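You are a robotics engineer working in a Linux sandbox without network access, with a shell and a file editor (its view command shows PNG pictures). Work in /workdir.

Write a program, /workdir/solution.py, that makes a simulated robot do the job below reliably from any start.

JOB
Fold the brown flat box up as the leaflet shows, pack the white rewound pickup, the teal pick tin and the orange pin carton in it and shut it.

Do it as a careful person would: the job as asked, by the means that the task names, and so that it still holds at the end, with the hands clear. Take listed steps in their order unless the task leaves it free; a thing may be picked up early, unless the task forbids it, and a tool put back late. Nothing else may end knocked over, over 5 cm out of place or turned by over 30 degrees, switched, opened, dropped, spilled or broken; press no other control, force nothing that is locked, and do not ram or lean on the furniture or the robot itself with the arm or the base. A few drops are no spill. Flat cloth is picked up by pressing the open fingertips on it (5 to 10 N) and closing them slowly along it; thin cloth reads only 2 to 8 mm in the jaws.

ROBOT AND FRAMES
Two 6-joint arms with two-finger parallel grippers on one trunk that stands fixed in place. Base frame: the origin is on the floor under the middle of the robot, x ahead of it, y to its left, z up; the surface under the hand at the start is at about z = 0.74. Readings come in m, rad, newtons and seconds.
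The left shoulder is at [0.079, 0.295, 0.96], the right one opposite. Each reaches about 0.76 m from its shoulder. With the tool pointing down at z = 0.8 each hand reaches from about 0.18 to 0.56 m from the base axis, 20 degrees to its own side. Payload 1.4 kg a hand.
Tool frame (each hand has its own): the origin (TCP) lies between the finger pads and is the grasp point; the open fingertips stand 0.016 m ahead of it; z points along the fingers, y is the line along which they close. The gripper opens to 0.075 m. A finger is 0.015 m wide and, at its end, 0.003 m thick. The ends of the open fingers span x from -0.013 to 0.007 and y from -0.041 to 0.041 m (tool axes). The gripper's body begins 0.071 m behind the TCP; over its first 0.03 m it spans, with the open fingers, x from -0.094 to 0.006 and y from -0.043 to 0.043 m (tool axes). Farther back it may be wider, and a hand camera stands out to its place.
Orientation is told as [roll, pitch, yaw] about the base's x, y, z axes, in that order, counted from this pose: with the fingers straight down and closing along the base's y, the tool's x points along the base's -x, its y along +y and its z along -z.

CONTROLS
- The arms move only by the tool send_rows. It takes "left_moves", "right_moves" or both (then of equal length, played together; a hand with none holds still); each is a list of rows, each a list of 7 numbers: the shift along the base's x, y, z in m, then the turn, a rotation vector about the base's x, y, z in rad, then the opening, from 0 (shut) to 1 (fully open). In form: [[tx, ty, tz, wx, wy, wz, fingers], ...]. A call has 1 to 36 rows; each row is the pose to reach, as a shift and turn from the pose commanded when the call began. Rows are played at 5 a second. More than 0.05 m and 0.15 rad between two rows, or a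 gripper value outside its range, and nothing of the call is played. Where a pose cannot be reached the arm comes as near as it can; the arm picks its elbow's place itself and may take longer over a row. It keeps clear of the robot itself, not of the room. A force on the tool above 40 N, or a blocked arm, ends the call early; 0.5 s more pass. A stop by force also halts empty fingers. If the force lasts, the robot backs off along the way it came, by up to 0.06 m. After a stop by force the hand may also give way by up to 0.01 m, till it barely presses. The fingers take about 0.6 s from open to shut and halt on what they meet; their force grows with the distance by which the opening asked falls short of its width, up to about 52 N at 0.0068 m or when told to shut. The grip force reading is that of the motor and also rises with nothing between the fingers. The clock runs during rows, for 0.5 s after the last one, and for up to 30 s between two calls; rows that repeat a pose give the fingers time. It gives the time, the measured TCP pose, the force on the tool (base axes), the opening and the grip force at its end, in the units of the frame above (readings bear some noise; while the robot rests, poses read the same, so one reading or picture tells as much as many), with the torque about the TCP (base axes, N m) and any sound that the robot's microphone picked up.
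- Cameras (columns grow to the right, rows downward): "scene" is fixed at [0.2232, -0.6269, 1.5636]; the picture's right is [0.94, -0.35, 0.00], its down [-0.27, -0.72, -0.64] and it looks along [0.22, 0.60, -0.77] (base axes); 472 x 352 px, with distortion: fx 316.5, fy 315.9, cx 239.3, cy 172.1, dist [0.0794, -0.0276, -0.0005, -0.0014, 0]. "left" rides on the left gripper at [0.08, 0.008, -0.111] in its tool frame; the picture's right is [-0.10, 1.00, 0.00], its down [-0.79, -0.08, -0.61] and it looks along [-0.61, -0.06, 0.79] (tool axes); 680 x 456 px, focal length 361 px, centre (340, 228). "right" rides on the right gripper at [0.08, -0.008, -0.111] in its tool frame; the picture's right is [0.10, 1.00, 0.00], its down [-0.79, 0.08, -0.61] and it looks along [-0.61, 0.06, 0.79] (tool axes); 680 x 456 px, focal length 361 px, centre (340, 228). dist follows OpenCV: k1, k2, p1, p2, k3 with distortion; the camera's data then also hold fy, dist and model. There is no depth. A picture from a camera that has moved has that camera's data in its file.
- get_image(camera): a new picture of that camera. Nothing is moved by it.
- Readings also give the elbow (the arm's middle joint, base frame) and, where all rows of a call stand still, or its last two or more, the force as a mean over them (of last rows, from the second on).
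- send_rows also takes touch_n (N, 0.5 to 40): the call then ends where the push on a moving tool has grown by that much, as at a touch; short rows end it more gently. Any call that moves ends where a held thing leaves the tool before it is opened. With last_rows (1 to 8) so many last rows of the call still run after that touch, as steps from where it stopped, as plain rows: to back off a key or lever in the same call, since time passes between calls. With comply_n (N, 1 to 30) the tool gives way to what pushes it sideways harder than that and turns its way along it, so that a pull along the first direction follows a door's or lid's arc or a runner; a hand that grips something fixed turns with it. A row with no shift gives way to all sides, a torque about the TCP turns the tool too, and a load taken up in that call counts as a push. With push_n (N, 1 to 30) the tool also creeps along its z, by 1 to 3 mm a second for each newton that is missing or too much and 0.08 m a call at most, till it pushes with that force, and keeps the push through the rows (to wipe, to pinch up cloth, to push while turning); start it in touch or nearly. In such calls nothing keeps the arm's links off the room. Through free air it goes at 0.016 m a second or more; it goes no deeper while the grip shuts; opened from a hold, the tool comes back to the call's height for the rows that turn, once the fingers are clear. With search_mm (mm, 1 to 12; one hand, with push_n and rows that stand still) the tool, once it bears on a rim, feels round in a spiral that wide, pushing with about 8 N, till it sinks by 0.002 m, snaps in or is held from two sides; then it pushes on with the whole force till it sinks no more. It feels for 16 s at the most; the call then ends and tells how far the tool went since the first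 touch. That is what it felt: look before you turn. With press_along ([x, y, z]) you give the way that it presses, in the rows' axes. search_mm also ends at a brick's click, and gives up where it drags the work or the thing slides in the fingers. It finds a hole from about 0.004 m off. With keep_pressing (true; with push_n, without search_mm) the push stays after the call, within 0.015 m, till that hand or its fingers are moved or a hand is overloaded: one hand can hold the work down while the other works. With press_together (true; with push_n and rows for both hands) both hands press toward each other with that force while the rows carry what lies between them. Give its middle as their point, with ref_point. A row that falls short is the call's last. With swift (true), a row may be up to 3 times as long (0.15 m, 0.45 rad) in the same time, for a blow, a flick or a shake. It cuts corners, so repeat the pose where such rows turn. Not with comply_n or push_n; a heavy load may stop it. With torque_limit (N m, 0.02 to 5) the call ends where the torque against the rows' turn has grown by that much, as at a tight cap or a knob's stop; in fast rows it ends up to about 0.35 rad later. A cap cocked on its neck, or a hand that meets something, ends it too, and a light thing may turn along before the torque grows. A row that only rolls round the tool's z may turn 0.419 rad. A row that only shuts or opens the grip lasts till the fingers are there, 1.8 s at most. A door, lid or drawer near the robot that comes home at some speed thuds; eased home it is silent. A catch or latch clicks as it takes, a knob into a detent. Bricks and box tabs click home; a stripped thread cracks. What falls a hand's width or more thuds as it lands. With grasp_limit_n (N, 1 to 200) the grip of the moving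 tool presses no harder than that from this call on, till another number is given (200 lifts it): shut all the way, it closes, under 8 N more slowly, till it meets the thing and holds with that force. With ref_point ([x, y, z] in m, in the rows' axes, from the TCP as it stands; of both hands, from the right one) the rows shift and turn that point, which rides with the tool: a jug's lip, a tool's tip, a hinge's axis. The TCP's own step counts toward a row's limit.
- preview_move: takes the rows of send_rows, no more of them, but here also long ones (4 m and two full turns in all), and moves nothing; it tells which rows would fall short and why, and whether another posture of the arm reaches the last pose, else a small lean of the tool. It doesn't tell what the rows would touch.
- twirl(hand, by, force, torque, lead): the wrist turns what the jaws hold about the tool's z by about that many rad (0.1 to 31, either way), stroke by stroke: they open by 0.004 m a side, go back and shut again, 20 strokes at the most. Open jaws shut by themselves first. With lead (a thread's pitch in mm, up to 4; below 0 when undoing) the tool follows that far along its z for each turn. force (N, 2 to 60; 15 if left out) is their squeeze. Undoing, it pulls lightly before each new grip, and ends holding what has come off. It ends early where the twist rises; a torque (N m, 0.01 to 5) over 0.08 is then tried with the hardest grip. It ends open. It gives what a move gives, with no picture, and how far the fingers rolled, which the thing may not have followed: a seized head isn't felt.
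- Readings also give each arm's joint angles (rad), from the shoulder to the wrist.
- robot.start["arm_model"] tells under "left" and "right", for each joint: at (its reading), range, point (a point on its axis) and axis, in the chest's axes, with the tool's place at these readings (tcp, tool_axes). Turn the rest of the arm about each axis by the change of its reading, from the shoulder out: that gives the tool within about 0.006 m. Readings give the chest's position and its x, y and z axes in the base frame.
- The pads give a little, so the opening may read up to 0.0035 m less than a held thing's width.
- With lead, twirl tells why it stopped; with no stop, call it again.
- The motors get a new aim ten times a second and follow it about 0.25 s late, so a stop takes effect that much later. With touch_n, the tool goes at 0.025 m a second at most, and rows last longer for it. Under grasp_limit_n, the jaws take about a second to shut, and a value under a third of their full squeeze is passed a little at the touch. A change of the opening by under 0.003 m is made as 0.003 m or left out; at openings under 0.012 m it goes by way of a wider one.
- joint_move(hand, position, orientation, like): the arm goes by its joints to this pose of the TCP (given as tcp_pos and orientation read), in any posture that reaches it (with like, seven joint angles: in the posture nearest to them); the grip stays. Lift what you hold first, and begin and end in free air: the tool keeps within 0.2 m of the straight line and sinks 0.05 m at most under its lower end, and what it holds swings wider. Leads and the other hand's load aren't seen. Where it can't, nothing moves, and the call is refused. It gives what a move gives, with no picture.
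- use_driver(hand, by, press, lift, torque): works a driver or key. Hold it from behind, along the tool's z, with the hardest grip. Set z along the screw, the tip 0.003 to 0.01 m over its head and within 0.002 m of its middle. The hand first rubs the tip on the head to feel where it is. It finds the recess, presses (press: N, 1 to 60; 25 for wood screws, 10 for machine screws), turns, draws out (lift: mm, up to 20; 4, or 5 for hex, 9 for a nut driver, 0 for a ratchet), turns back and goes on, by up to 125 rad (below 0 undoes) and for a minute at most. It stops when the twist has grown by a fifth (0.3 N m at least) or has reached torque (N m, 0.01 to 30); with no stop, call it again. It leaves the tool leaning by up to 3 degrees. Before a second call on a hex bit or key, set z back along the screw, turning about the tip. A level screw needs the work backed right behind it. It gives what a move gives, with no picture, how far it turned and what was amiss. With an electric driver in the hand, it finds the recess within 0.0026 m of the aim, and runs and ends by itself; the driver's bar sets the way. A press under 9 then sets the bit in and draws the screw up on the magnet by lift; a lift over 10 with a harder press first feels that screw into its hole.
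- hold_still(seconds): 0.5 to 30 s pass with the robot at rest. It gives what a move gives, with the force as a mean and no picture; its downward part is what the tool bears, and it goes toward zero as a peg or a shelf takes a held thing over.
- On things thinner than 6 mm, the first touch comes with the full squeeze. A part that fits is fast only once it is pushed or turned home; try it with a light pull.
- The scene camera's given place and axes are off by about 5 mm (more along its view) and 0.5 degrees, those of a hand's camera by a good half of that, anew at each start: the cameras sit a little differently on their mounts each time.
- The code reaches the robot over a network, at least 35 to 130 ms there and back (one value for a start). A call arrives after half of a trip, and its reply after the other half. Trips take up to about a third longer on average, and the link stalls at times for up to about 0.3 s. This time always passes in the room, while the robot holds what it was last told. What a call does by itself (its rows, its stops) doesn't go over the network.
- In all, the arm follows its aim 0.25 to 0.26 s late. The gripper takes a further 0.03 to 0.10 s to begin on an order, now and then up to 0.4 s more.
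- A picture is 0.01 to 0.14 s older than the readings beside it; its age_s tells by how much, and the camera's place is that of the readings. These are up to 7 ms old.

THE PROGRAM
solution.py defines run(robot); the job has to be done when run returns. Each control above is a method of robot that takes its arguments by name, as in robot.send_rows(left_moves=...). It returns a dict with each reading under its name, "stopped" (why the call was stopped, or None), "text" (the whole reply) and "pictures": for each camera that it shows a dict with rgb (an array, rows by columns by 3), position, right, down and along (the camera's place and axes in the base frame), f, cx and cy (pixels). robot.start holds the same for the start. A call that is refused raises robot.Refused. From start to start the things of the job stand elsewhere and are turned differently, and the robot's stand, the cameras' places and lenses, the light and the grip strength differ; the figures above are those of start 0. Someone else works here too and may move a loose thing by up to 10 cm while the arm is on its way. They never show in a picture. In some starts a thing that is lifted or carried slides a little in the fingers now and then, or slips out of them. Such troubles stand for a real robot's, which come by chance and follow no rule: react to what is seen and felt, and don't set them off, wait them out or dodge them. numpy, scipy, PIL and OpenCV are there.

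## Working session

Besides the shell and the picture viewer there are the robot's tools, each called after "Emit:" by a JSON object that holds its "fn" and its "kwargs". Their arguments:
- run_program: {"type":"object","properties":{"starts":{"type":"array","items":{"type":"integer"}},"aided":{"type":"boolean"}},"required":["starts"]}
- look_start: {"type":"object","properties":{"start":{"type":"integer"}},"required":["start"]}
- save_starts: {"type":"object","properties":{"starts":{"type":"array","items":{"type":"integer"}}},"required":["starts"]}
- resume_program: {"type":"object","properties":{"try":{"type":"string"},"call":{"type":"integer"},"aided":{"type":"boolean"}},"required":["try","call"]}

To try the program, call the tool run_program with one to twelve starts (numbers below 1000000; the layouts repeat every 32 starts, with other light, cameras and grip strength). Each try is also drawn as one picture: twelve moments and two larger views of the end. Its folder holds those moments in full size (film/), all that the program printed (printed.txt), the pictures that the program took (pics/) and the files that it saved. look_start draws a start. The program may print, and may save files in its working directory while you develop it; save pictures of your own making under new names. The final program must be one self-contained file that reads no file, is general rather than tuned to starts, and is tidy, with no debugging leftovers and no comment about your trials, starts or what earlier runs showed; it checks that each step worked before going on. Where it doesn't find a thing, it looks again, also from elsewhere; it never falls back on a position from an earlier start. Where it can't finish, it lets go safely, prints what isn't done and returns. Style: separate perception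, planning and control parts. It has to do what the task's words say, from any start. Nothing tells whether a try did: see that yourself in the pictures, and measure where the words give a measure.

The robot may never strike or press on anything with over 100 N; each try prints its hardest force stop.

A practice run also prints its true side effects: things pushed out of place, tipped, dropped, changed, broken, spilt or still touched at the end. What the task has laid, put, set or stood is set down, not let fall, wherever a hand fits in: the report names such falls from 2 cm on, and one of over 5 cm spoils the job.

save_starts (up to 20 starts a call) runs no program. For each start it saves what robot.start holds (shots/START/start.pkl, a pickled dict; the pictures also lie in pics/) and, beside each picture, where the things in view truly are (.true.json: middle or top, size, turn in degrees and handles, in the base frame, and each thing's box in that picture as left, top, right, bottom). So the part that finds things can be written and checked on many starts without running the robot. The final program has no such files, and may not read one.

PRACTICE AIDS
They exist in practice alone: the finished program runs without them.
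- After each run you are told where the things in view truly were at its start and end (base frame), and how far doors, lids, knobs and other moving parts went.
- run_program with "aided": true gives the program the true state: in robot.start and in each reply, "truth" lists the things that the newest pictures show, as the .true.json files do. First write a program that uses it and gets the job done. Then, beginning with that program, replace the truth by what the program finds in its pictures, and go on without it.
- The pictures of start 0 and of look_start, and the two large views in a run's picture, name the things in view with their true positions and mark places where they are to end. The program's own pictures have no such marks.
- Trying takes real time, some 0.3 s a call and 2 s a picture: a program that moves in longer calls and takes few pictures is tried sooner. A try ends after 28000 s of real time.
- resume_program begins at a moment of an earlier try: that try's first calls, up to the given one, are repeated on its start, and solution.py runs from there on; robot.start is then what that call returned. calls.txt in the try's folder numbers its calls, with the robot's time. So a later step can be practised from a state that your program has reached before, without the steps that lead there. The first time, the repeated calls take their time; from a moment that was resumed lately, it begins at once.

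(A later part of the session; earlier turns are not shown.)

```bash
cd /workdir; sed -n 66,135p dev/p1_vis.py; cat dev/p2_ctl.py
```

```text
        return ((pixels[..., 0] >= border) & (pixels[..., 0] <= width - 1 - border)
                & (pixels[..., 1] >= border) & (pixels[..., 1] <= height - 1 - border))

    def cut_edges(self):
        """From 0 where the picture is smooth, over a little on a plain line, to 1 on the dark flutes of cut card."""
        light = np.log(self.light + 10)
        slope = np.linalg.norm([cv2.Sobel(image, cv2.CV_32F, *order) / 8 for image in (light, self.warmth)
                                for order in ((1, 0), (0, 1))], axis=0)
        flutes = cv2.morphologyEx(light, cv2.MORPH_BLACKHAT, np.ones((7, 7), np.uint8)) * (self.warmth > 0.25)
        strength = 0.3 * np.minimum(slope / 0.08, 1) + 0.7 * np.minimum(flutes / 0.3, 1)
        return np.where(self.hidden > 0, UNSEEN_EDGE, cv2.GaussianBlur(strength, (0, 0), 1.2))

    def card_evidence(self):
        """+1 where the picture shows card, -1 where it shows something else, 0 where the robot may hide it."""
        card = (self.warmth > 0.3) & (self.warmth < 0.95) & (self.green > 0.0) & (self.green < 0.25)
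        return np.where((self.light < 55) | (self.hidden > 0), 0.0, np.where(card, 1.0, -1.0)).astype(np.float32)


def sample(image, pixels):
    return map_coordinates(image, [pixels[..., 1], pixels[..., 0]], order=1, cval=0.0)


def box_template(angles, eye, cell, size):
    """What the box covers of the table as +1 with a rim of -1, for an eye given in the box's frame."""
    mask, frames = np.zeros((size, size), np.uint8), panel_frames(angles)
    for name, panel in PANELS.items():
        corners = apply(frames[name], np.c_[panel.outline, np.full(len(panel.outline), CARD)])
        shadow = eye + (corners - eye) * (eye[2] - CARD) / np.maximum(eye[2] - corners[:, 2:], 0.05)
        cv2.fillPoly(mask, [np.round((shadow[:, :2] / cell + size // 2) * 16).astype(np.int32)], 1, shift=4)
    width = 2 * int(round(0.016 / cell)) + 1
    kernel = cv2.getStructuringElement(cv2.MORPH_ELLIPSE, (width, width))
    rim = cv2.dilate(mask, kernel) - mask
    core = cv2.erode(mask, kernel)
    return mask - 0.6 * core.astype(np.float32) - rim


def search_box(shots, guess, angles, reach, turns, cell=0.004):
    """The box's pose by a template search on the table's plane, within a reach and some turns of a guess."""
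    size, centre, yaws = 2 * int(0.28 / cell) + 1, guess[:2, 3], yaw_of(guess) + turns * DEG
    steps = np.arange(-int(reach / cell) - size // 2, int(reach / cell) + size // 2 + 1) * cell
    xs, ys = np.meshgrid(centre[0] + steps, centre[1] + steps)
    ground = np.stack([xs, ys, np.full_like(xs, TABLE_Z + CARD)], -1)
    evidence = sum(sample(shot.card_evidence(), shot.project(ground)) for shot in shots)
    evidence = np.clip(evidence, -1, 1).astype(np.float32)
    template = box_template(angles, apply(inverse(guess), shots[0].camera[:3, 3]), cell, size).astype(np.float32)
    best = (-np.inf, None)
    for yaw in yaws:
        warp = cv2.getRotationMatrix2D((size // 2, size // 2), -yaw / DEG, 1.0)
        scores = cv2.matchTemplate(evidence, cv2.warpAffine(template, warp, (size, size)), cv2.TM_CCORR)
        row, column = np.unravel_index(scores.argmax(), scores.shape)
        if scores[row, column] > best[0]:
            place = row + size // 2, column + size // 2
            best = (scores[row, column], on_table(xs[place], ys[place], yaw))
    return best[1]


def rim_points(step=4 * MM):
    """Points along every panel's rim: the panel, the point, the outward direction and whether the rim is cut there."""
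    names, points, normals, cut = [], [], [], []
    loops = [(name, panel.outline, panel.creases, 1) for name, panel in PANELS.items()]
    for name, loop, creases, way in loops + [("floor", slot, (), -1) for slot in SLOTS]:
        ends = np.roll(loop, -1, 0)
        way *= np.sign(np.sum(loop[:, 0] * ends[:, 1] - loop[:, 1] * ends[:, 0]))
        for index, (a, b) in enumerate(zip(loop, ends)):
            length = np.linalg.norm(b - a)
            count = int((length - 4 * MM) / step)
            along = (b - a) / length
            for distance in 2 * MM + (np.arange(count) + 0.5) / max(count, 1) * (length - 4 * MM):
                names.append(name)
                points.append([*(a + distance * along), CARD / 2])
from p1_vis import *  # DEV
# ============================================================================
# Control
# ============================================================================

OPENING = 75 * MM
TIP = np.array([1.5, 0, 16]) * MM
LET_GO, OUT_OF_REACH = "left the tool", "out of reach"


class GiveUp(Exception):
    """The job can't go on."""


class Setback(Exception):
    """A step went wrong in a way that may be put right."""


class Arm:
    """One arm: what it was told, what it reads, and how its true pose differs from that."""

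    FLEX = np.array([0.0, 0.0007, 0.0042, 0.017, 0.008, 0.0])
    STIFFNESS = np.array([300.0, 200.0, 200.0, 17.0, 13.3, 11.5])
    FRICTION = np.array([1.0, 1.0, 0.8, 0.07, 0.03, 0.05])

    def __init__(self, start, hand):
        self.hand = hand
        self.chain = Chain(start, hand)
        self.offsets = np.zeros(6)
        self.mount = np.zeros(6)
        self.grip = min(1.0, start[hand + "_width"] / OPENING)
        self.update(start)
        self.told = self.read
        self.aim, self.effort = self.read, np.zeros(3)
        self.adrift = False

    def update(self, reply):
        orientation = Rotation.from_euler("xyz", reply[self.hand + "_orientation"]).as_matrix()
        self.read = pose(reply[self.hand + "_tcp_pos"], orientation @ TOOL_DOWN)
        self.joints = self.chain.solve(self.read, np.array(reply[self.hand + "_joint angles"])[Chain.JOINTS])[0]
        self.width = reply[self.hand + "_width"]
        self.force = np.array(reply[self.hand + "_force"])

    def bend(self, joints, offsets=None):
        """By how much the true joint angles exceed the read ones."""
        tool, points, axes = self.chain.links(joints)
        centres = np.array([(points[1] + points[2]) / 2, 0.375 * points[2] + 0.625 * points[3],
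                            apply(tool, [-0.04, 0, -0.13])])
        weights = np.array([(14, 16, 12), (14, 16, 12), (0, 16, 12), (0, 0, 12), (0, 0, 12), (0, 0, 12)])
        torques = -np.cross(axes, weights @ centres - weights.sum(1)[:, None] * points)[:, 2]
        return (self.offsets if offsets is None else offsets) + self.FLEX * torques

    def true_tool(self, joints, offsets=None):
        return self.chain.forward(joints + self.bend(joints, offsets))

    def true_camera(self, shot, offsets=None, mount=None):
        on_tool = inverse(self.chain.forward(shot.joints)) @ shot.told
        return nudged(self.true_tool(shot.joints, offsets) @ on_tool, self.mount if mount is None else mount)

    @property
    def tool(self):
        """Where the tool truly is."""
        return self.true_tool(self.joints)

    @property
    def way(self):
        """The waypoint that it was last given."""
        return Way(self.aim, self.grip * OPENING, self.effort)

    def rest_here(self, adrift=False):
        self.told, self.aim, self.effort, self.adrift = self.read, self.tool, np.zeros(3), adrift

    def levers(self, joints):
        """The torque in each joint for a force at the fingertips."""
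        tool, points, axes = self.chain.links(joints)
        return np.cross(axes, apply(tool, TIP) - points)

    @property
    def push(self):
        """The force with which the fingertips push, judged by how far the joints trail their aims."""
        torques = (self.chain.solve(self.told, self.joints)[0] - self.joints) * self.STIFFNESS
        return np.linalg.lstsq(self.levers(self.joints) / self.FRICTION[:, None], torques / self.FRICTION, None)[0]

    def order_for(self, goal, effort, joints):
        """The pose to tell so that the tool pushes with an effort at a true pose.

        Also gives the joint angles there, and by how much the arm falls short of it.
        """
        bend = self.bend(joints)
        true, miss = self.chain.solve(goal, joints + bend)
        joints = true - self.bend(true - bend)
        told = joints + self.levers(joints) @ effort / self.STIFFNESS
        return self.chain.forward(told), joints, miss + max(0.0, -self.chain.margin(told)) * 0.2


class Rig:
    """The two arms and the cameras."""

    def __init__(self, robot):
        self.robot = robot
        self.arms = {hand: Arm(robot.start, hand) for hand in HANDS}
        self.reply = robot.start
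        self.heard = []

    def take(self, reply):
        self.reply = reply
        for arm in self.arms.values():
            arm.update(reply)
        self.heard += [line for line in reply["text"].splitlines() if "sound" in line or "click" in line]

    @property
    def clicks(self):
        return "".join(self.heard).count("click")

    def shot_of(self, camera, picture):
        if camera not in self.arms:
            return Shot(picture)
        shot = Shot(picture, camera, self.arms[camera].joints)
        shot.camera = self.arms[camera].true_camera(shot)
        shot.hide_gripper(self.arms[camera].read, self.arms[camera].width)
        return shot

    def look(self, camera):
        return self.shot_of(camera, self.robot.get_image(camera=camera)["pictures"][camera])

    def wait(self, seconds=0.5):
        self.take(self.robot.hold_still(seconds=seconds))

    def move(self, step=0.03, swing=0.12, rest=0, grip=None, retries=3, strict=True, **paths):
        """Takes the hands through lists of waypoints, in step with each other, with a limit on the grip (N).

        Card that slides out of the jaws stops a call too; the move then goes on, up to so many retries.
        Any other stop, or a pose out of reach, is a setback if the move is strict.
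        """
        now = {hand: self.arms[hand].way for hand in paths}
        pushing = {hand: [arm.way] for hand, arm in self.arms.items() if arm.effort.any()}
        rows = {hand: [] for hand in paths}
        for index in range(max(map(len, paths.values()))):
            goals = {hand: path[index].after(now[hand]) if index < len(path) else now[hand]
                     for hand, path in paths.items()}
            count = max(now[hand].rows_to(goals[hand], step, swing) for hand in paths)
            for hand in paths:
                rows[hand] += [now[hand].toward(goals[hand], k / count) for k in range(1, count + 1)]
            now = goals
        rows = {hand: ways + ways[-1:] * rest for hand, ways in rows.items()}
        orders = {hand: self.orders(hand, ways, strict) for hand, ways in rows.items()}
        for first in range(0, len(next(iter(orders.values()))), 36):
            stopped, row = self.send({hand: order[first:first + 36] for hand, order in orders.items()}, grip)
            if stopped and LET_GO in stopped and retries:
                print("   resumed", first + row)  # DEV
                left_over = {hand: ways[first + row:] for hand, ways in rows.items()}
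                return self.move(step, swing, 0, grip, retries - 1, strict, **{**pushing, **left_over})
            if stopped and strict:
                raise Setback(stopped)
            if stopped:
                return

    def fly(self, goals, **options):
        """Takes each hand to one waypoint through free air."""
        paths = {hand: unwinding(self.arms[hand].chain, self.arms[hand].aim, goal) for hand, goal in goals.items()}
        self.move(**paths, step=0.04, **options)

    def orders(self, hand, ways, strict):
        arm, joints, result = self.arms[hand], self.arms[hand].joints, []
        for way in ways:
            order, joints, miss = arm.order_for(way.pose, way.effort, joints)
            if miss > 0.004 and strict:
                raise Setback(f"the {hand} hand is {OUT_OF_REACH} at {np.round(way.pose[:3, 3], 3)}")
            result.append((order, way))
        return result

    def send(self, orders, grip):
        """Plays rows. Gives why they were cut short, or None, and the last row that was begun."""
        arguments = {"grasp_limit_n": grip} if grip else {}
        for hand, order in orders.items():
            told = self.arms[hand].told
            arguments[hand + "_moves"] = [[*map(float, goal[:3, 3] - told[:3, 3]),
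                                           *map(float, turn_vector(goal[:3, :3] @ told[:3, :3].T)),
                                           float(np.clip(way.width / OPENING, 0, 1))] for goal, way in order]
        self.take(self.robot.send_rows(**arguments))
        short = [line for line in self.reply["text"].splitlines() if OUT_OF_REACH in line]
        stopped = self.reply["stopped"] or "".join(short) or None
        named = re.search(r"row (\d+)", stopped or "")
        for hand, order in orders.items():
            arm = self.arms[hand]
            row = min(int(named[1]), len(order)) - 1 if named else len(order) - 1
            arm.told, way = order[row]
            arm.aim, arm.grip, arm.effort = way.pose, way.width / OPENING, way.effort
        for hand in HANDS if self.reply["stopped"] else orders if short else ():
            self.arms[hand].rest_here(adrift=not self.reply["stopped"])
        return stopped, row

    def settle(self):
        """Gives each arm whose commanded pose is no longer known a new one: the pose that it has."""
        for hand, arm in self.arms.items():
            if arm.adrift:
                self.take(self.robot.joint_move(hand=hand, position=list(self.reply[hand + "_tcp_pos"]),
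                                                orientation=list(self.reply[hand + "_orientation"]),
                                                like=list(self.reply[hand + "_joint angles"])))
                arm.rest_here()


class Way:
    """A waypoint: the tool's true pose, its opening and the force that it pushes with. None keeps a value."""

    def __init__(self, pose=None, width=None, effort=(0.0, 0.0, 0.0)):
        self.pose, self.width, self.effort = pose, width, np.array(effort, float)

    def after(self, last):
        return Way(last.pose if self.pose is None else self.pose, last.width if self.width is None else self.width,
                   self.effort)

    def toward(self, goal, share):
        return Way(blend(self.pose, goal.pose, share), self.width + share * (goal.width - self.width),
                   self.effort + share * (goal.effort - self.effort))

    def strained(self):
        """About the pose that the soft arm has to be told for this."""
        wrist = apply(self.pose, (-0.044, 0, -0.2))
        swing = np.cross(apply(self.pose, TIP) - wrist, self.effort) / 14
        return pose(self.effort * [1.2, 1.2, 0.6] * MM) @ about(wrist, swing) @ self.pose

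    def rows_to(self, goal, step, swing):
        force = np.linalg.norm(goal.effort - self.effort)
        shift = np.linalg.norm(goal.pose[:3, 3] - self.pose[:3, 3])
        angle = np.linalg.norm(turn_vector(goal.pose[:3, :3] @ self.pose[:3, :3].T))
        return int(np.ceil(max(1, shift / step + force / 15, force / 4, angle / swing + force / 8,
                               abs(goal.width - self.width) / (0.35 * OPENING)) - 1e-3))


def hand_pose(tip, yaw=0.0, lean=(0.0, 0.0), finger=0.0):
    """The tool's pose with a fingertip at a point.

    The hand is turned by yaw, and then its top leans over by the vector lean (rad) about that fingertip.
    finger is the tip's place along the closing line.
    """
    rotation = turn(np.cross(Z, [*lean, 0.0])) @ turn(yaw * Z) @ TOOL_DOWN
    return pose(np.asarray(tip) - rotation @ (TIP + finger * Y), rotation)


def unwinding(chain, start, goal):
    """The way to a waypoint, on which the wrist doesn't turn through the end of its range."""
    def roll(tool):
        outward = tool[:2, 3] - chain.points[0, :2]
        return wrap(yaw_of(tool) + np.pi - np.arctan2(outward[1], outward[0]))

    change = roll(goal.pose) - roll(start)
    halfway = pose((start + goal.pose)[:3, 3] / 2 + 0.02 * Z, turn((yaw_of(start) + np.pi + change / 2) * Z) @ TOOL_DOWN)
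    return [Way(halfway, goal.width), goal] if abs(change) > 2.4 else [goal]


def calibrate(rig, fits):
    """Fits both arms' joint offsets and camera mounts to views of the blank and of the open fingers.

    Gives the blank's pose and how badly the worst view agrees.
    """
    mounts = []
    for hand, arm in rig.arms.items():
        shots = [fit.shot for fit in fits if fit.shot.hand == hand]
        mounts.append(MountFit(shots, inverse(arm.chain.forward(shots[0].joints)) @ shots[0].told, OPENING))
    print("mounts", [round(float(m.share), 2) for m in mounts])  # DEV
    guess = fits[0].box
    start = np.array([*guess[:2, 3], yaw_of(guess)])
    spread = np.r_[[0.015, 0.015, 0.03, 0.06, 0.06, 0.06], MountFit.SPREAD]
    slack = np.diag(np.r_[[0.003] * 3, [0.0007] * 3] ** 2)
    weights = [np.linalg.cholesky(np.linalg.inv(np.linalg.inv(fit.information) + slack)).T for fit in fits]

    def split(x):
        return dict(zip(HANDS, x[:24].reshape(2, 12) * spread)), on_table(*(start + 0.02 * x[24:]))

    def residuals(x):
        errors, box = split(x)
        result = [np.r_[error[:6] / spread[:6], 0.7 * mount.weight @ (error[6:] - mount.change)]
                  for error, mount in zip(errors.values(), mounts)]
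        for fit, weight in zip(fits, weights):
            error = errors[fit.shot.hand]
            seen = rig.arms[fit.shot.hand].true_camera(fit.shot, error[:6], error[6:]) @ fit.view
            gap = inverse(box) @ seen
            result.append(weight @ np.r_[turn_vector(gap[:3, :3]), gap[:3, 3]])
        return np.concatenate(result)

    first = np.concatenate([np.r_[np.zeros(6), mount.change] / spread for mount in mounts] + [np.zeros(3)])
    solution = least_squares(residuals, first, loss="soft_l1", f_scale=2.0, max_nfev=20)
    errors, box = split(solution.x)
    for hand, error in errors.items():
        arm = rig.arms[hand]
        arm.offsets, arm.mount = error[:6], error[6:]
        arm.aim = arm.true_tool(arm.chain.solve(arm.told, arm.joints)[0])
    print("misfits", np.abs(solution.fun[24:]).reshape(-1, 6).max(1))  # DEV
    return box, np.abs(solution.fun[24:]).max()
```

```bash
cd /workdir; sed -n 1,330p dev/p3_job.py
```

```text
from p2_ctl import *  # DEV
# ============================================================================
# Planning: hand paths in the box's frame, in mm, degrees and newtons
# ============================================================================

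SIDE_OF = {"left": -1, "right": 1}
OTHER = {"left": "right", "right": "left"}
SHUT_FINGERS = finger_edges()
UPRIGHT = 91.0


def cos_sin(degrees):
    return np.cos(degrees * DEG), np.sin(degrees * DEG)


def parked(hand):
    side = SIDE_OF[hand]
    return Way(hand_pose((0.29, -side * 0.32, 0.94), side * 0.3), 0.0)


def within_reach(chain, view, resort):
    """The pose nearest to a view, on the way to a comfortable one, that the arm reaches."""
    poses = [blend(view, resort, share) for share in np.arange(0, 1.01, 0.05)]
    return poses[int(np.argmax(chain.slack(np.array(poses)) > 0.015))]


def survey_views(chain, hand, centre):
    """Views of the blank and of the table round it, in postures that differ in every joint."""
    out = -SIDE_OF[hand]
    x, y = np.clip(centre[0], 0.35, 0.47), centre[1]
    views = [hand_pose((x - 0.07, y + out * 0.03, 0.92)),
             hand_pose((x - 0.06, y + out * 0.03, 0.87), -out * 0.3, (-0.35, 0)),
             hand_pose((x - 0.04, y - out * 0.04, 0.87), out * 0.7, (0, out * 0.3)),
             hand_pose((x - 0.03, y + out * 0.10, 0.89), -out * 0.9, (0, out * 0.15)),
             hand_pose((x + 0.03, y + out * 0.08, 0.89), -out * 1.5),
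             hand_pose((x - 0.10, y + out * 0.19, 0.92), -out * 0.1, (0.3, 0))]
    return [Way(within_reach(chain, view, hand_pose((0.33, out * 0.2, 0.9))), OPENING) for view in views]


def box_view(chain, hand, box, spot, width=0.0):
    """A view across the box from the hand's own side, with the fingertips at a spot (mm)."""
    out = -SIDE_OF[hand]
    tip = apply(box, np.array(spot) * MM * (-out * np.sign(-box[1, 0]), 1, 1))
    view = hand_pose(tip, wrap(yaw_of(box) + np.pi / 2, np.pi) - out * np.pi / 2)
    return Way(within_reach(chain, view, hand_pose((0.34, out * 0.15, tip[2]), -out * 1.0)), width)


def table_view(chain, hand, point):
    """A view of the table round a point."""
    outward = unit((point - chain.points[0]) * (1, 1, 0))
    view = hand_pose((*(point - 0.015 * outward)[:2], TABLE_Z + 0.18), np.arctan2(outward[1], outward[0]))
    resort = hand_pose((*(chain.points[0] + 0.33 * outward)[:2], TABLE_Z + 0.18), yaw_of(view) + np.pi, -0.2 * outward[:2])
    return Way(within_reach(chain, view, resort), OPENING)


class Site:
    """The box's place, with an extra lean of the hand and a shift toward the lid that ease the reach."""

    def __init__(self, box, ease=(0.0, 0.0, 0.0)):
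        self.box, self.ease = box, np.array(ease, float)

    def way(self, tip, heading=0.0, lean=(0.0, 0.0), effort=(0.0, 0.0, 0.0), width=0.0, finger=0.0, tilt=0.0):
        """A waypoint for a fingertip. At heading 0 the fingers' slanted edges face the lid.

        After its lean, the hand's top is tilted toward the box's front.
        """
        tip = (tip + self.ease[2] * Y) * MM
        hand = about(tip, tilt * DEG * X) @ hand_pose(tip, (heading + 90) * DEG, (self.ease[:2] + lean) * DEG, finger * MM)
        return Way(self.box @ hand, width * MM, self.box[:3, :3] @ np.array(effort, float))

    def lifted(self, height):
        return Site(pose(height * MM * Z) @ self.box, self.ease)

    def tip_of(self, arm, finger=0.0):
        return apply(inverse(self.box) @ arm.tool, TIP + finger * MM * Y) / MM

    def against(self, name, angles, spot, heading=0.0, lean=(0.0, 0.0), push=0.0, gap=0.0):
        """The shut fingers on a panel's outer face, with their tips over a spot of the flat blank."""
        frame = panel_frames({key: angle * DEG for key, angle in angles.items()})[name]
        tip, inward = apply(frame, np.array([*spot, 0.0]) * MM) / MM, frame[:3, 2]
        fingers = apply(self.way(tip, heading, lean).pose, SHUT_FINGERS)
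        shift = min(outer_gap(name, self.box @ frame, fingers) / MM, 0.0) - gap
        return self.way(tip + shift * inward, heading, lean, push * inward)


def raised(way, height):
    return Way(pose(height * MM * Z) @ way.pose, way.width, way.effort)


def steps(first, last, size):
    return np.linspace(first, last, int(round(abs(last - first) / size)) + 1)


class Hold:
    """The other hand's shut fingers, which press the box on the mat and lean away from the working hand."""

    SPOTS = {  # step: spot, force, heading, lean outward and forward
        "side": ((50, 0, 2), 17, 0, (20, 0)),
        "front ear": ((55, 140, 2), 12, 0, (20, -10)),
        "back ear": ((55, -10, 2), 12, 0, (20, 0)),
        "catch": ((30, 2, 2), 17, 30, (28, 0)),
        "roll": ((40, 16, 2), 16, 32, (25, 0)),
        "wing": ((50, 150, 2), 17, 0, (20, -22)),
        "shut": ((84, -49, 47), 14, -56, (37, -10)),
    }

    def __init__(self, site, hand, step):
        (x, y, self.level), self.force, heading, lean = self.SPOTS[step]
        side = SIDE_OF[hand]
        self.site, self.hand, self.spot = site, hand, np.array([side * x, y])
        self.heading, self.lean = side * heading, (side * lean[0], lean[1])

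    def over(self, height, shift=(0.0, 0.0)):
        return self.site.way((*(self.spot + shift), height), self.heading, self.lean)

    def down(self, counter=(0.0, 0.0)):
        return self.site.way((*self.spot, self.level), self.heading, self.lean, (*counter, -self.force))

    def set_down(self):
        """They touch before they press, since the told pose of a pressing hand lies aside of its true one."""
        return [self.over(100), self.over(self.level + 10), self.over(self.level - 2), self.down()]

    def lift_off(self, *outward):
        side = SIDE_OF[self.hand]
        return [self.over(self.level)] + [self.over(self.level + 1.2 * shift, (side * shift, 0)) for shift in outward]

    def bears(self, arm):
        return self.site.tip_of(arm)[2] > self.level - 14


class Flap:
    """A side or a wing that lies flat, to be folded up and over by one hand's shut fingers."""

    KINDS = {  # hinge, depth, the crease's moment, the peak angle, the usual lean
        "side": ((96.5, 0), 43.4, 180, 160, 0),
        "wing": ((92, 166), 35.5, 210, 166, -22),
    }
    PRESS, CATCH = 13.0, 38.0

    def __init__(self, site, hand, kind):
        hinge, self.depth, self.moment, self.peak, lean = self.KINDS[kind]
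        self.site, self.lean = site, np.array([0, lean])
        self.hinge, self.inward = np.array([SIDE_OF[hand] * hinge[0], hinge[1], 1.5]), -SIDE_OF[hand] * X

    def way(self, ahead, up, lean=0.0, effort=(0.0, 0.0)):
        return self.site.way(self.hinge + ahead * self.inward + up * Z, 0.0, self.lean - lean * self.inward[:2],
                             effort[0] * self.inward + effort[1] * Z)

    def tip(self, arm):
        return self.site.tip_of(arm)

    def place_of(self, arm):
        offset = self.tip(arm) - self.hinge
        return offset @ self.inward, offset[2]

    def gap(self, arm):
        """How far the fingertips are short of where they would be if they pressed on the flat panel's edge."""
        return 3.5 - self.depth - self.place_of(arm)[0]

    def sliding(self, gap, up, press=0.0, down=0.0):
        """The upright fingers beside the flat panel's edge."""
        return self.way(3.5 - self.depth - gap, up - 1.5, 0, (press, -down))

    def caught(self, start, angle):
        """The free edge sticks to the fingertips by friction and goes with them along its arc."""
        c, s = cos_sin(angle)
        lift, press = self.moment / self.depth * min(1.0, angle / 20), self.PRESS - 1
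        return self.way(start[0] + self.depth * (1 - c), start[1] + self.depth * s, 0,
                        (press * c + lift * s, lift * c - press * s))

    def turned(self, start, arm):
        """The angle by which the fingertips have gone round the hinge."""
        ahead, up = np.subtract(self.place_of(arm), start)
        return np.arctan2(up, self.depth - ahead) / DEG

    def on_edge(self, angle, share, lean=28.0, above_tip=9.0):
        """The free edge rests on the leaning fingers' face, pressed toward the hinge so that it doesn't slip."""
        (c, s), (lean_c, lean_s) = cos_sin(angle), cos_sin(lean)
        half, lift = 2.5 + 0.16 * above_tip, share * self.moment / self.depth
        press = share * np.interp(angle, [20, 65], [6, 0])
        return self.way(-self.depth * c - 1.5 * s + above_tip * lean_s - half * lean_c,
                        self.depth * s - 1.5 * c - above_tip * lean_c - half * lean_s,
                        lean, (lift * s + press * c, lift * c - press * s))

    def on_face(self, angle, push=0.0):
        """The fingertips push on the outer face."""
        c, s = cos_sin(angle)
        lean, radius = np.interp(angle, [80, 110], [28, 10]), self.depth - 10
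        stand_off = 1.5 + 2.5 * abs(cos_sin(angle + lean - 90)[0])
        return self.way(-radius * c - stand_off * s, radius * s - stand_off * c, lean, (push * s, push * c))

    def hook_and_turn(self, rest):
        """Gets under the edge of a panel that rests at an angle, and takes it far past upright.

        The crease resists fully only from about twice that angle on.
        """
        def share(angle):
            return 0.9 * np.clip((angle - rest) / (0.9 * rest), 0, 1)

        push = 0.7 * self.moment / (self.depth - 10)
        return ([self.sliding(11, 0.6 * self.depth), self.way(-self.depth - 10, 4, 28), self.on_edge(17, 0)]
                + [self.on_edge(angle, share(angle)) for angle in steps(21, 75, 6)]
                + [self.on_face(angle, share(angle) * push) for angle in steps(80, 130, 12)]
                + [self.on_face(angle, np.interp(angle, [130, self.peak], [share(130) * push, 14]))
                   for angle in steps(135, self.peak, 6)])

    def let_back(self):
        return [self.on_face(angle) for angle in steps(self.peak - 10, 70, 20)] + [self.way(-25, 75, 20)]


def ear_way(site, hand, stroke, angle, push=0.0):
    """The shut fingers low on a standing ear, leaning away from it so that they don't tilt the side.

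    The wrist can't follow a front ear in one go, so that takes a first and a second stroke.
    """
    side, end = SIDE_OF[hand], stroke.split()[0]
    if end == "back":
        heading, lean = 0.0, (side * np.interp(angle, [60, 120], [24, -4]), 0.0)
    else:
        c, s = cos_sin(max(angle, 0))
        heading = -side * np.clip(angle, 0, 40) if stroke == "front first" else side * min(180 - angle, 130)
        slope = 20 if stroke == "front first" else np.interp(angle, [2, 20, 50, 90], [35, 30, 18, 14])
        lean = (side * slope * c, -slope * s)
    return site.against(f"{hand} {end} ear", {f"{hand} side": 88, f"{hand} {end} ear": angle},
                        (side * 108, 91 if end == "back" else -92), heading, lean, push)


class Front:
    """The front wall with its top and the inner wall, which are raised together and then rolled in."""

    HINGE, MOMENT, RADIUS = -56.6, 330.0, 75.0
    PRESS, JAWS = 7.0, 72.0

    def __init__(self, site, hand):
        self.site, self.side = site, SIDE_OF[hand]
        self.inward = -self.side * X

    def by_edge(self, angle, gap, up, effort):
        """The pad of the outer finger faces the inner wall's side edge, so much above it.

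        The hand is nearly upright for the first bite; after that it is canted so that the other finger stays off the card.
        """
        (c, s), cant = cos_sin(angle), np.interp(angle, [2, 12], [6, 17]) - min(up, 0)
        tip = (self.side * (91.7 + gap - 0.33 * effort[0]), self.HINGE - 6 - self.RADIUS * c + up * s, self.RADIUS * s + up * c)
        return self.site.way(tip, -self.side * (3 + cant * s), (self.side * cant * c, 0),
                             np.array(effort) * (-self.side, 1, 1), self.JAWS, -self.side * self.JAWS / 2)

    def tip(self, arm):
        return self.site.tip_of(arm, -self.side * self.JAWS / 2)

    def gap(self, arm):
        """How far that pad is short of where it would be if it pressed on the edge."""
        return self.side * self.tip(arm)[0] - 87.0

    def sliding(self, gap, up, press=0.0, down=0.0):
        return raised(self.by_edge(0, gap, 0, (press, 0, -down)), up)

    def caught(self, angle, up, press=PRESS, away=0.0):
        """The edge sticks to the pad and goes with it along its arc."""
        c, s = cos_sin(angle)
        lift = 0.8 * self.MOMENT / self.RADIUS * min(1.0, angle / 14) * (press > 0)
        return self.by_edge(angle, away, up, (press, lift * s, lift * c))

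    def behind(self, y, z, effort=(0.0, 0.0), width=0.0):
        """The jaws across the wall, with the tip of the finger that is nearer to the lid at a point."""
        return self.site.way((self.side * 36, y, z), self.side * 90, (self.side * 20, 0), (0, *effort), width,
                             -self.side * width / 2)

    def pushed_up(self, angle, push=0.0):
        c, s = cos_sin(angle)
        return self.behind(self.HINGE - 91 * c - 1.5 * s - 4.7, 91 * s - 1.5 * c - 12, (push * s, push * c))

    def rolled(self, roll, push, slack=None):
        """A fingertip on the inner wall's face. With slack, the other finger is that far from the front wall."""
        top = min(max(roll / 2, roll - 12), 90)
        frame = panel_frames({"front": 91 * DEG, "top": top * DEG, "inner": (roll - top) * DEG})["inner"]
        _, y, z = apply(frame, np.array([0, -139.5, 0]) * MM) / MM
        y -= 2.5 * np.clip((100 - roll) / 20, 0, 1)
        effort = push * frame[1:3, 2] * (np.clip((90 - roll) / 30, 0, 1), 1)
        return self.behind(y, z, effort, 0.0 if slack is None else max(0.0, y + 58.1 + slack))

    def astride(self, z, width, down_force=0.0):
        return self.behind(-53.2 + width / 2, z, (0, -down_force), width)


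def clamp_way(site, hand, height, width, down_force=0.0):
    """The jaws across the finished front wall, near the hand's own end of it."""
    side = SIDE_OF[hand]
    return site.way((side * 62, -53.2, height), side * 90, (side * 28, 0), (0, 0, -down_force), width)


def carrying_way(site, hand, height, width):
    """The jaws across the standing side that is at the hand's own end of the box."""
    return site.way((SIDE_OF[hand] * 96.5, 8, height), width=width)


def lifting_way(site, hand, height, width=0.0, cant=0.0):
    """The same for a box that lies the wrong way round, canted by as much as the crease gives under its weight."""
    return site.way((-SIDE_OF[hand] * 96.5, 8, height), 180, (-SIDE_OF[hand] * cant, 0), width=width)


def facing(box):
    """The box's pose, turned half round if its lid points toward the robot. Floor and sides are alike in both."""
    return box if box[0, 1] > 0 else box @ pose(rotation=turn(np.pi * Z))


def ready_way(box, hand):
    """Beside the box and well above it, from where the hand can go to any step."""
    return Site(facing(box)).way((SIDE_OF[hand] * 190, -20, 125), 0, (SIDE_OF[hand] * 15, -8))


def folded(name, point, **angles):
    """Where a point of the flat blank goes when the given folds are made."""
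    return apply(panel_frames({key: angle * DEG for key, angle in angles.items()})[name], np.array(point) * MM) / MM


def backed_off(way, distance):
    return Way(way.pose @ pose(-distance * MM * Z), way.width, way.effort)


class Lid:
    """The back wall with the lid and its flap."""

    def __init__(self, site, hand):
        self.site, self.side = site, SIDE_OF[hand]

    def by_wing(self, angle, width, lift=0.0, out=0.0):
        """The jaws across a standing wing, which pivots in them while it is carried round the back wall's foot."""
        c, s = cos_sin(angle)
        return backed_off(self.site.way(folded("lid", (self.side * 88, 165, 17), back=angle), 0, (-self.side * 8, 0),
```

```bash
cd /workdir; sed -n 331,644p dev/p3_job.py
```

```text
                                        (0, -lift * s, lift * c), width, tilt=20 + 0.4 * angle), out)

    def by_flap(self, back, lid, flap, width, out=0.0):
        """The jaws on the flap's faces, coming in aslant from the hand's side."""
        tip = folded("flap", (self.side * 42, 211, 1.5), back=back, lid=lid, flap=flap)
        return backed_off(self.site.way(tip, self.side * 90, (self.side * 40, 0), width=width,
                                        tilt=back + lid + flap - 90), out)

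    def rear_finger(self, tip, tilt, width, effort=(0.0, 0.0, 0.0)):
        return self.site.way((self.side * 12, *tip[1:]), self.side * 90, (self.side * 22, 0), effort, width,
                             -self.side * width / 2, tilt)

    def pushed_over(self, back, lid, flap, push=0.0, gap=0.0):
        """The rear finger behind the lid, with the flap between the open jaws."""
        slope = back + lid
        tilt = np.interp(slope, [45, 80, 115, 148], [22, 10, 10, -8])
        ridge, end = (folded(name, (0, y, 0), back=back, lid=lid, flap=flap) for name, y in (("lid", 202.6), ("flap", 238.2)))
        behind = np.array([0, *cos_sin(tilt)])
        tip = ridge - np.interp(slope, [100, 145], [16, 42]) * np.array([0, *cos_sin(max(slope, 90 + tilt))])
        tip += (max((end - tip) @ behind, 0.0) + gap) * behind
        c, s = cos_sin(slope)
        bite = np.interp(slope, [50, 80], [2.0, 0.0]) * (gap == 0)
        return self.rear_finger(tip, tilt, 75, np.array([0, -push * s, push * c]) - bite * behind)

    def pushed_back(self, back, lid, flap, push=0.0, gap=0.0):
        """The shut fingers in front of the lid: on the flap's end while that overhangs, then at its foot."""
        foot, end = (folded(name, (0, y, 3), back=back, lid=lid, flap=flap) for name, y in (("lid", 190), ("flap", 238.2)))
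        ahead, (c, s) = -np.array([0, *cos_sin(18)]), cos_sin(back + lid)
        _, y, z = foot + (max((end - foot) @ ahead, 0.0) + gap) * ahead
        return self.site.way((self.side * 30, y, z), self.side * 90, (self.side * 22, 0), (0, push * s, -push * c), tilt=32)

    def touched(self, arm):
        """The lid's angle and the spot on it, judged by the rear fingertip that rests there."""
        _, y, z = self.site.tip_of(arm, -self.side * arm.width / MM / 2) - folded("lid", (0, 99.8, 1.5), back=UPRIGHT)
        radius = np.hypot(y, z)
        return np.arctan2(z, y) / DEG + 1.5 / radius / DEG - UPRIGHT, 99.8 + radius

    def pressed(self, spot, lid, tilt, width, effort=(0.0, 0.0)):
        """The rear fingertip on a spot of the lid."""
        return self.rear_finger(folded("lid", (0, spot, 0), back=UPRIGHT, lid=lid), tilt, width, (0, *effort))

    def tucking(self, spot, lid, flap, inward):
        """The rear fingertip holds the lid down while the front one pushes the flap toward the inside."""
        _, behind, above = (folded("flap", (0, 230.6, 0), back=UPRIGHT, lid=lid, flap=flap)
                            - folded("lid", (0, spot, 0), back=UPRIGHT, lid=lid))
        return self.pressed(spot, lid, -np.arctan2(above, -behind) / DEG, np.hypot(behind, above), (inward, -1.5))

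    def lag(self, arm):
        """How far the hand is short of its aim toward the inside."""
        return (inverse(self.site.box)[:3, :3] @ (apply(arm.aim, TIP) - apply(arm.tool, TIP)))[1] / MM


def key_ways(step, site, hand):
    """The waypoints that bound what the working hand does in a step."""
    if step in Flap.KINDS:
        flap = Flap(site, hand, step)
        return [flap.sliding(11, -2, 0, 9), flap.sliding(0, 0, flap.PRESS, 9), flap.way(-flap.depth - 10, 4, 28),
                flap.on_face(130), flap.on_face(flap.peak, 14)]
    if step == "front ear":
        return ([ear_way(site, hand, "front first", angle) for angle in (-54, 10, 72)]
                + [ear_way(site, hand, "front second", angle) for angle in (2, 50, 90, 148)])
    if step == "back ear":
        return [ear_way(site, hand, "back", angle) for angle in (-50, 0, 60, 100, 143)]
    front, lid = Front(site, hand), Lid(site, hand)
    if step == "catch":
        return [front.sliding(11, -2, 0, 9), front.sliding(11, 60), front.sliding(0, 0, front.PRESS, 3),
                front.caught(14, 0), front.caught(45, 0), front.caught(86, 0)]
    if step == "roll":
        return [front.pushed_up(33), front.pushed_up(60), front.rolled(50, 0), front.astride(20, 0, 20)]
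    if step == "back":
        return [lid.by_wing(0, 34), lid.by_wing(50, 0), lid.by_wing(102, 0), lid.by_flap(44, 0, 66, 54, 70),
                lid.by_flap(44, 0, 46, 54), lid.by_flap(34, 0, 120, 0)]
    if step == "shut":
        return [lid.pushed_over(41, 0, 68, gap=14), lid.pushed_over(90, 12, 68), lid.pushed_over(90, 56, 68),
                lid.tucking(165, 76, 118, 0), lid.pressed(165, 90, -7, 62)]
    return [carrying_way(site, hand, 22, 0)]


def holding_ways(step, site, hand):
    return [clamp_way(site, hand, 16, 0)] if step == "back" else [Hold(site, hand, step).down()]


class Role:
    """What one hand has to reach in a step, and the extra leans with which the step still works."""

    HOLDING = [(out, lean) for out in (0, 5) for lean in (0, -8, 8, -16, 14, -24)]
    EASES = {  # step: leans outward and toward the lid, perhaps with a shift, and how much they bother
        "side": ([(0, lean) for lean in (0, -8, 8, -16, 16, -24, 24, -32)], 0.5),
        "wing": ([(0, lean) for lean in (0, -7, 8, -13, 16)], 0.7),
        "front ear": ([(0, 0), (0, -7), (0, 7), (7, 0), (0, -13), (7, -7)], 2.0),
        "back ear": ([(0, 0), (0, -7), (7, 0), (0, -13), (7, -7), (7, -14)], 2.0),
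        "catch": ([(0, lean) for lean in (0, 7, -8, -15)], 1.5),
        "roll": ([(0, 0), (7, 0), (-7, 0)], 1.5),
        "carry": ([(0, lean) for lean in (0, -8, 8, -16, 16, -24, 24, -32)], 0.15),
        "hold": (HOLDING, 0.25),
        "side hold": (HOLDING + [(-10, lean, shift) for lean in (0, 14, 22) for shift in (25, 45)], 0.25),
    }

    def __init__(self, step, hand, holding=False):
        kind = step if not holding or step in ("back", "shut") else "side hold" if step == "side" else "hold"
        eases, bother = self.EASES.get(kind, ([(0, 0)], 0))
        self.hand, self.eases = hand, np.array([(*ease, 0)[:3] for ease in eases]) * (SIDE_OF[hand], 1, 1)
        self.bother = bother * dot(self.eases, self.eases) / 100
        ways = [(holding_ways if holding else key_ways)(step, Site(np.eye(4), ease), hand) for ease in self.eases]
        self.poses = np.array([[way.pose for way in some] + [way.strained() for way in some if way.effort.any()]
                               for some in ways])
        points = np.concatenate([apply(way.pose, hand_points(way.width)) for way in ways[0]])
        outside = (np.abs(points[:, 0]) > 0.09) | (np.abs(points[:, 1] - 0.04) > 0.14)
        self.points = np.r_[[[0, 0, 0.1]], lowest_of(points[outside & (points[:, 2] < 0.13)], 12 * MM)]

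    def costs(self, chains, boxes):
        """For each pose of the box and each lean, how awkward the role is."""
        slack = chains[self.hand].slack(boxes[:, None, None] @ self.poses).min(-1)
        return self.bother + shortfall(slack, 12 * MM)

    def site(self, chains, *boxes):
        return Site(boxes[0], self.eases[self.costs(chains, np.array(boxes)).max(0).argmin()])


def shortfall(margin, wanted):
    return (np.maximum(wanted - margin, 0) / (4 * MM)) ** 2


def lowest_of(points, cell):
    points = points[points[:, 2].argsort()]
    return points[np.unique(np.round(points[:, :2] / cell), axis=0, return_index=True)[1]]


@lru_cache(None)
def roles_of(step, hand):
    """The working hand's role in a step, and the other hand's."""
    return (Role(step, hand),) if step == "carry" else (Role(step, hand), Role(step, OTHER[hand], True))


def box_points(angles, spacing):
    """Points all over the box's panels, in its frame."""
    frames, points = panel_frames({name: angle * DEG for name, angle in angles.items()}), []
    for name, panel in PANELS.items():
        low, high = panel.outline.min(0) / MM, panel.outline.max(0) / MM
        grid = block((*low, 1.5), (*high, 1.5), spacing)
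        middle = panel.outline.mean(0)
        points.append(apply(frames[name], grid[within(middle + 1.001 * (panel.outline - middle), grid)]))
    return np.concatenate(points)


class Layout:
    """What lies round the box, and where the box should lie so that the arms can do the steps to come."""

    ITEM_HEIGHT = 18 * MM
    CARRY_COST = 6.0
    BEAM = 0.17
    LIFT, CANT = 34.0, 10.0

    def __init__(self, chains, table, items):
        self.chains, self.table = chains, table
        self.to_fixed = (distance_transform_edt(~table.taken) - distance_transform_edt(table.taken)) * table.CELL
        self.to_items = np.min([np.ones(table.taken.shape)] + [ITEMS[name].distance(apply(inverse(place), table.ground))
                                                              for name, place in items.items()], 0)

    def room(self, frames, points):
        """For each frame, how far its points stay from the items and from all else, which slopes up from its foot."""
        placed = frames[:, :3, :3] @ points.T + frames[:, :3, 3:]
        cells = tuple(np.moveaxis(self.table.cells(placed.swapaxes(1, 2)), -1, 0))
        over = placed[:, 2] - TABLE_Z - self.ITEM_HEIGHT
        return np.minimum(self.to_fixed[cells] + np.maximum(over, 0) / 2, np.maximum(self.to_items[cells], over)).min(1)

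    def step_costs(self, boxes, steps, hand):
        return sum(role.costs(self.chains, boxes).min(1) + shortfall(self.room(boxes, role.points), 8 * MM)
                   for step in steps for role in roles_of(step, hand))

    def first_hand(self, box):
        """The hand that can best fold a side where the blank lies, and then move the blank by it."""
        if box[0, 1] > 0:
            return min(HANDS, key=lambda hand: self.step_costs(box[None], ("side", "carry"), hand)[0])
        return min(HANDS, key=lambda hand: self.step_costs(facing(box)[None], ("side",), hand)[0] + self.best_turn(box, hand)[0])

    def lying_costs(self, boxes, outline):
        """The box has to lie clear of other things, with its whole floor on the table."""
        corners = boxes[:, 0] @ np.array([(96.5, -56.6, 0, 1000), (-96.5, -56.6, 0, 1000)]).T * MM
        return shortfall(corners.min(1) - self.table.edge, 2 * MM) + shortfall(self.room(boxes, outline), 13 * MM)

    def stage_costs(self, boxes, stages):
        """Each stage is some steps and the hands of which one is to do them. Later ones count less."""
        costs = [np.min([self.step_costs(boxes, steps, hand) for hand in hands], 0) for steps, hands in stages]
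        return costs[0] + 0.5 * sum(np.minimum(cost, 2 * self.CARRY_COST) for cost in costs[1:])

    def carry_costs(self, box, boxes, hand):
        grip = roles_of("carry", hand)[0]
        way = np.linalg.norm(boxes[:, :2, 3] - box[:2, 3], axis=1) + 0.15 * np.linalg.norm(boxes[:, 0, :2] - box[0, :2], axis=1)
        return np.maximum(grip.costs(self.chains, boxes), grip.costs(self.chains, box[None])).min(1) + way / 0.04

    def best_place(self, box, angles, stages, carriers):
        """The pose to take the box to and the hand that does it, or None if it lies well enough."""
        outline = lowest_of(box_points(angles, 10), 16 * MM)
        staying = (self.lying_costs(box[None], outline) + self.stage_costs(box[None], stages))[0]
        if staying < self.CARRY_COST:
            return None
        best = np.array([0.38, box[1, 3], -90 * DEG])
        for spacing, counts in (((0.02, 0.02, 10 * DEG), (6, 7, 5)), ((0.007, 0.007, 3 * DEG), (2, 2, 2))):
            grid = np.meshgrid(*[np.arange(-count, count + 1) for count in counts])
            places = best + np.stack(grid, -1).reshape(-1, 3) * spacing
            boxes = np.array([on_table(*place) for place in places])
            costs = self.lying_costs(boxes, outline)
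            chosen = costs < max(25, np.sort(costs)[20])
            places, boxes = places[chosen], boxes[chosen]
            carrying = np.array([self.carry_costs(box, boxes, hand) for hand in carriers])
            costs = costs[chosen] + self.stage_costs(boxes, stages) + carrying.min(0) + self.CARRY_COST
            best = places[costs.argmin()]
        return (on_table(*best), carriers[carrying[:, costs.argmin()].argmin()]) if costs.min() < staying else None

    def best_turn(self, box, hand):
        """How a hand swings a blank that lies the wrong way round over the items, ten degrees at a time.

        Gives how awkward that is, and the sites on the way.
        """
        outline = lowest_of(box_points({OTHER[hand] + " side": 90}, 10), 16 * MM)
        middle, lift = np.array([0, 45 * MM, 0]), pose(self.LIFT * MM * Z)
        start = apply(box, middle)[:2]
        spots = start + np.array(list(product(np.arange(-0.14, 0.17, 0.014), np.arange(-0.14, 0.15, 0.02))))
        strides = (np.linalg.norm(spots[:, None] - spots, axis=-1) / 0.035) ** 2
        eases = np.array(list(product([0], range(-24, 25, 8), (-25, 0, 25))))
        grips = np.array([lifting_way(Site(np.eye(4), ease), hand, 22, 0, self.CANT).pose for ease in eases])
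        totals = (shortfall(self.chains[hand].slack(box @ grips), 12 * MM) + 0.002 * eases[:, 1] ** 2
                  + (np.linalg.norm(spots - start, axis=1)[:, None] / 0.02) ** 2)
        trail, ends = [], []
        for turned in range(0, 200, 10):
            boxes = np.array([on_table(*spot, yaw_of(box) + SIDE_OF[hand] * turned * DEG) for spot in spots]) @ pose(-middle)
            to_robot = (boxes[:, 0, :3] @ outline.T).min(1) + boxes[:, 0, 3] - self.BEAM
            coming = totals[None] + strides[..., None]
            trail.append((boxes, coming.argmin(1)))
            totals = (coming.min(1) + 0.4 * shortfall(self.chains[hand].slack(lift @ boxes[:, None] @ grips), 10 * MM)
                      + shortfall(np.minimum(self.room(lift @ boxes, outline), to_robot), 12 * MM)[:, None])
            if boxes[0, 0, 1] > 0.5:
                lying = self.lying_costs(boxes, outline) + roles_of("carry", OTHER[hand])[0].costs(self.chains, boxes).min(1)
                costs = totals + 2 * lying[:, None] - 4 * boxes[0, 0, 1]
                ends.append((costs.min(), len(trail), *np.unravel_index(costs.argmin(), costs.shape)))
        cost, count, spot, ease = min(ends)
        sites = []
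        for boxes, came_from in trail[count - 1::-1]:
            sites.insert(0, Site(boxes[spot], eases[ease]))
            spot = came_from[spot, ease]
        return cost, [Site(box, eases[ease])] + sites


class Packing:
    """How a hand takes an item from where it lies to its own place in the box."""

    PLACES = {"carton": (-12, 5), "tin": (46, 4), "pickup": (-56, 6)}
    TIP_HEIGHT = 4 * MM
    PICK_PLAY, PUT_PLAY = 26 * MM, 8 * MM

    def __init__(self, layout, box, angles, name, packed):
        self.layout, self.box, self.name, self.item = layout, box, name, ITEMS[name]
        walls = box_points(angles, 3)
        others = [apply(place, ITEMS[other].surface()) for other, place in packed.items()]
        self.obstacles = cKDTree(np.concatenate([apply(box, walls[walls[:, 2] > 2 * CARD])] + others))
        self.slot = box @ pose((*np.array(self.PLACES[name]) * MM, CARD), turn(90 * DEG * Z))

    def grasps(self):
        """The ways to hold the item: how awkward each is, the opening, and the tool's poses that are alike."""
        round_item = self.item.length == self.item.width
        for across, width in [(0, self.item.width)] + [(90, self.item.length)] * (self.name == "carton"):
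            for lean, cant in product((0, 10, 18, 26, 35, -10), (0, -7, 7)):
                tool = hand_pose(self.TIP_HEIGHT * Z, 0.0, (-lean * DEG, cant * DEG))
                turns = np.arange(across, 360, 20 if round_item else 180) * DEG
                yield ((lean / 20) ** 2 + (cant / 4) ** 2 + across / 90, width * MM,
                       np.array([pose(rotation=turn(angle * Z)) @ tool for angle in turns]))

    def clearance(self, tools, points):
        placed = (tools[:, :3, :3] @ points.T + tools[:, :3, 3:]).swapaxes(1, 2)
        gaps = self.obstacles.query(placed, distance_upper_bound=20 * MM)[0].min(1) - CARD / 2
        return np.minimum(gaps, self.layout.room(tools, points))

    def pose_costs(self, hand, tools, width, wanted):
        chain = self.layout.chains[hand]
        costs = shortfall(np.minimum(chain.slack(tools), chain.slack(pose(60 * MM * Z) @ tools)), 12 * MM)
        reached = costs < 10
        points = hand_points(width)
        costs[reached] += 3 * shortfall(np.minimum(*(self.clearance(pose(height * MM * Z) @ tools[reached], points)
                                                     for height in (0, 45))), wanted)
        rest = ready_way(self.box, hand).pose[:3, 0]
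        return np.where(reached, costs + 0.5 * (1 - tools[:, :3, 0] @ rest), np.inf)

    def route(self, hand, pick, put, width):
        """The lowest way from pick to put that is clear, or None."""
        side = SIDE_OF[hand]
        beside = apply(self.box, np.array([side * 175, -10, 0]) * MM)
        load = apply(inverse(put) @ self.slot, self.item.surface())
        points = np.r_[hand_points(width), load]
        for (low, high), turned in product(((28, 58), (60, 60), (125, 125)), (0.5, 0.0, 1.0)):
            via = blend(pick, put, turned)
            via[:3, 3] += beside + (self.TIP_HEIGHT + high * MM) * Z - apply(via, TIP)
            poses = [pose(low * MM * Z) @ pick, via, pose((high * MM - CARD) * Z) @ put]
            tools = np.array([blend(a, b, share) for a, b in zip(poses, poses[1:]) for share in np.linspace(0, 1, 10)])
            if self.layout.chains[hand].slack(tools).min() > 0 and self.clearance(tools, points).min() > 6 * MM:
                return poses
        return None

    def plan(self, place):
        """The hand, the opening, the tool's poses at both ends and the route between them."""
        options = []
        for hand, (bother, width, tools) in product(HANDS, self.grasps()):
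            picks, puts = place @ tools, self.slot @ tools
            pick_costs = self.pose_costs(hand, picks, min(width + self.PICK_PLAY, OPENING), 8 * MM)
            if np.isfinite(pick_costs).any():
                put_costs = self.pose_costs(hand, puts, width + self.PUT_PLAY, 7 * MM)
                options += [(bother + pick_costs[i] + put_costs[k], hand, width, picks[i], puts[k])
                            for i in pick_costs.argsort()[:2] for k in put_costs.argsort()[:2]]
        for cost, hand, width, pick, put in sorted(options, key=lambda option: option[0])[:25]:
            route = self.route(hand, pick, put, width) if cost < 40 else None
            if route:
                self.cost = cost  # DEV
                return hand, width, pick, put, route
        raise GiveUp(f"no hand can take the {self.name} from where it lies")
```

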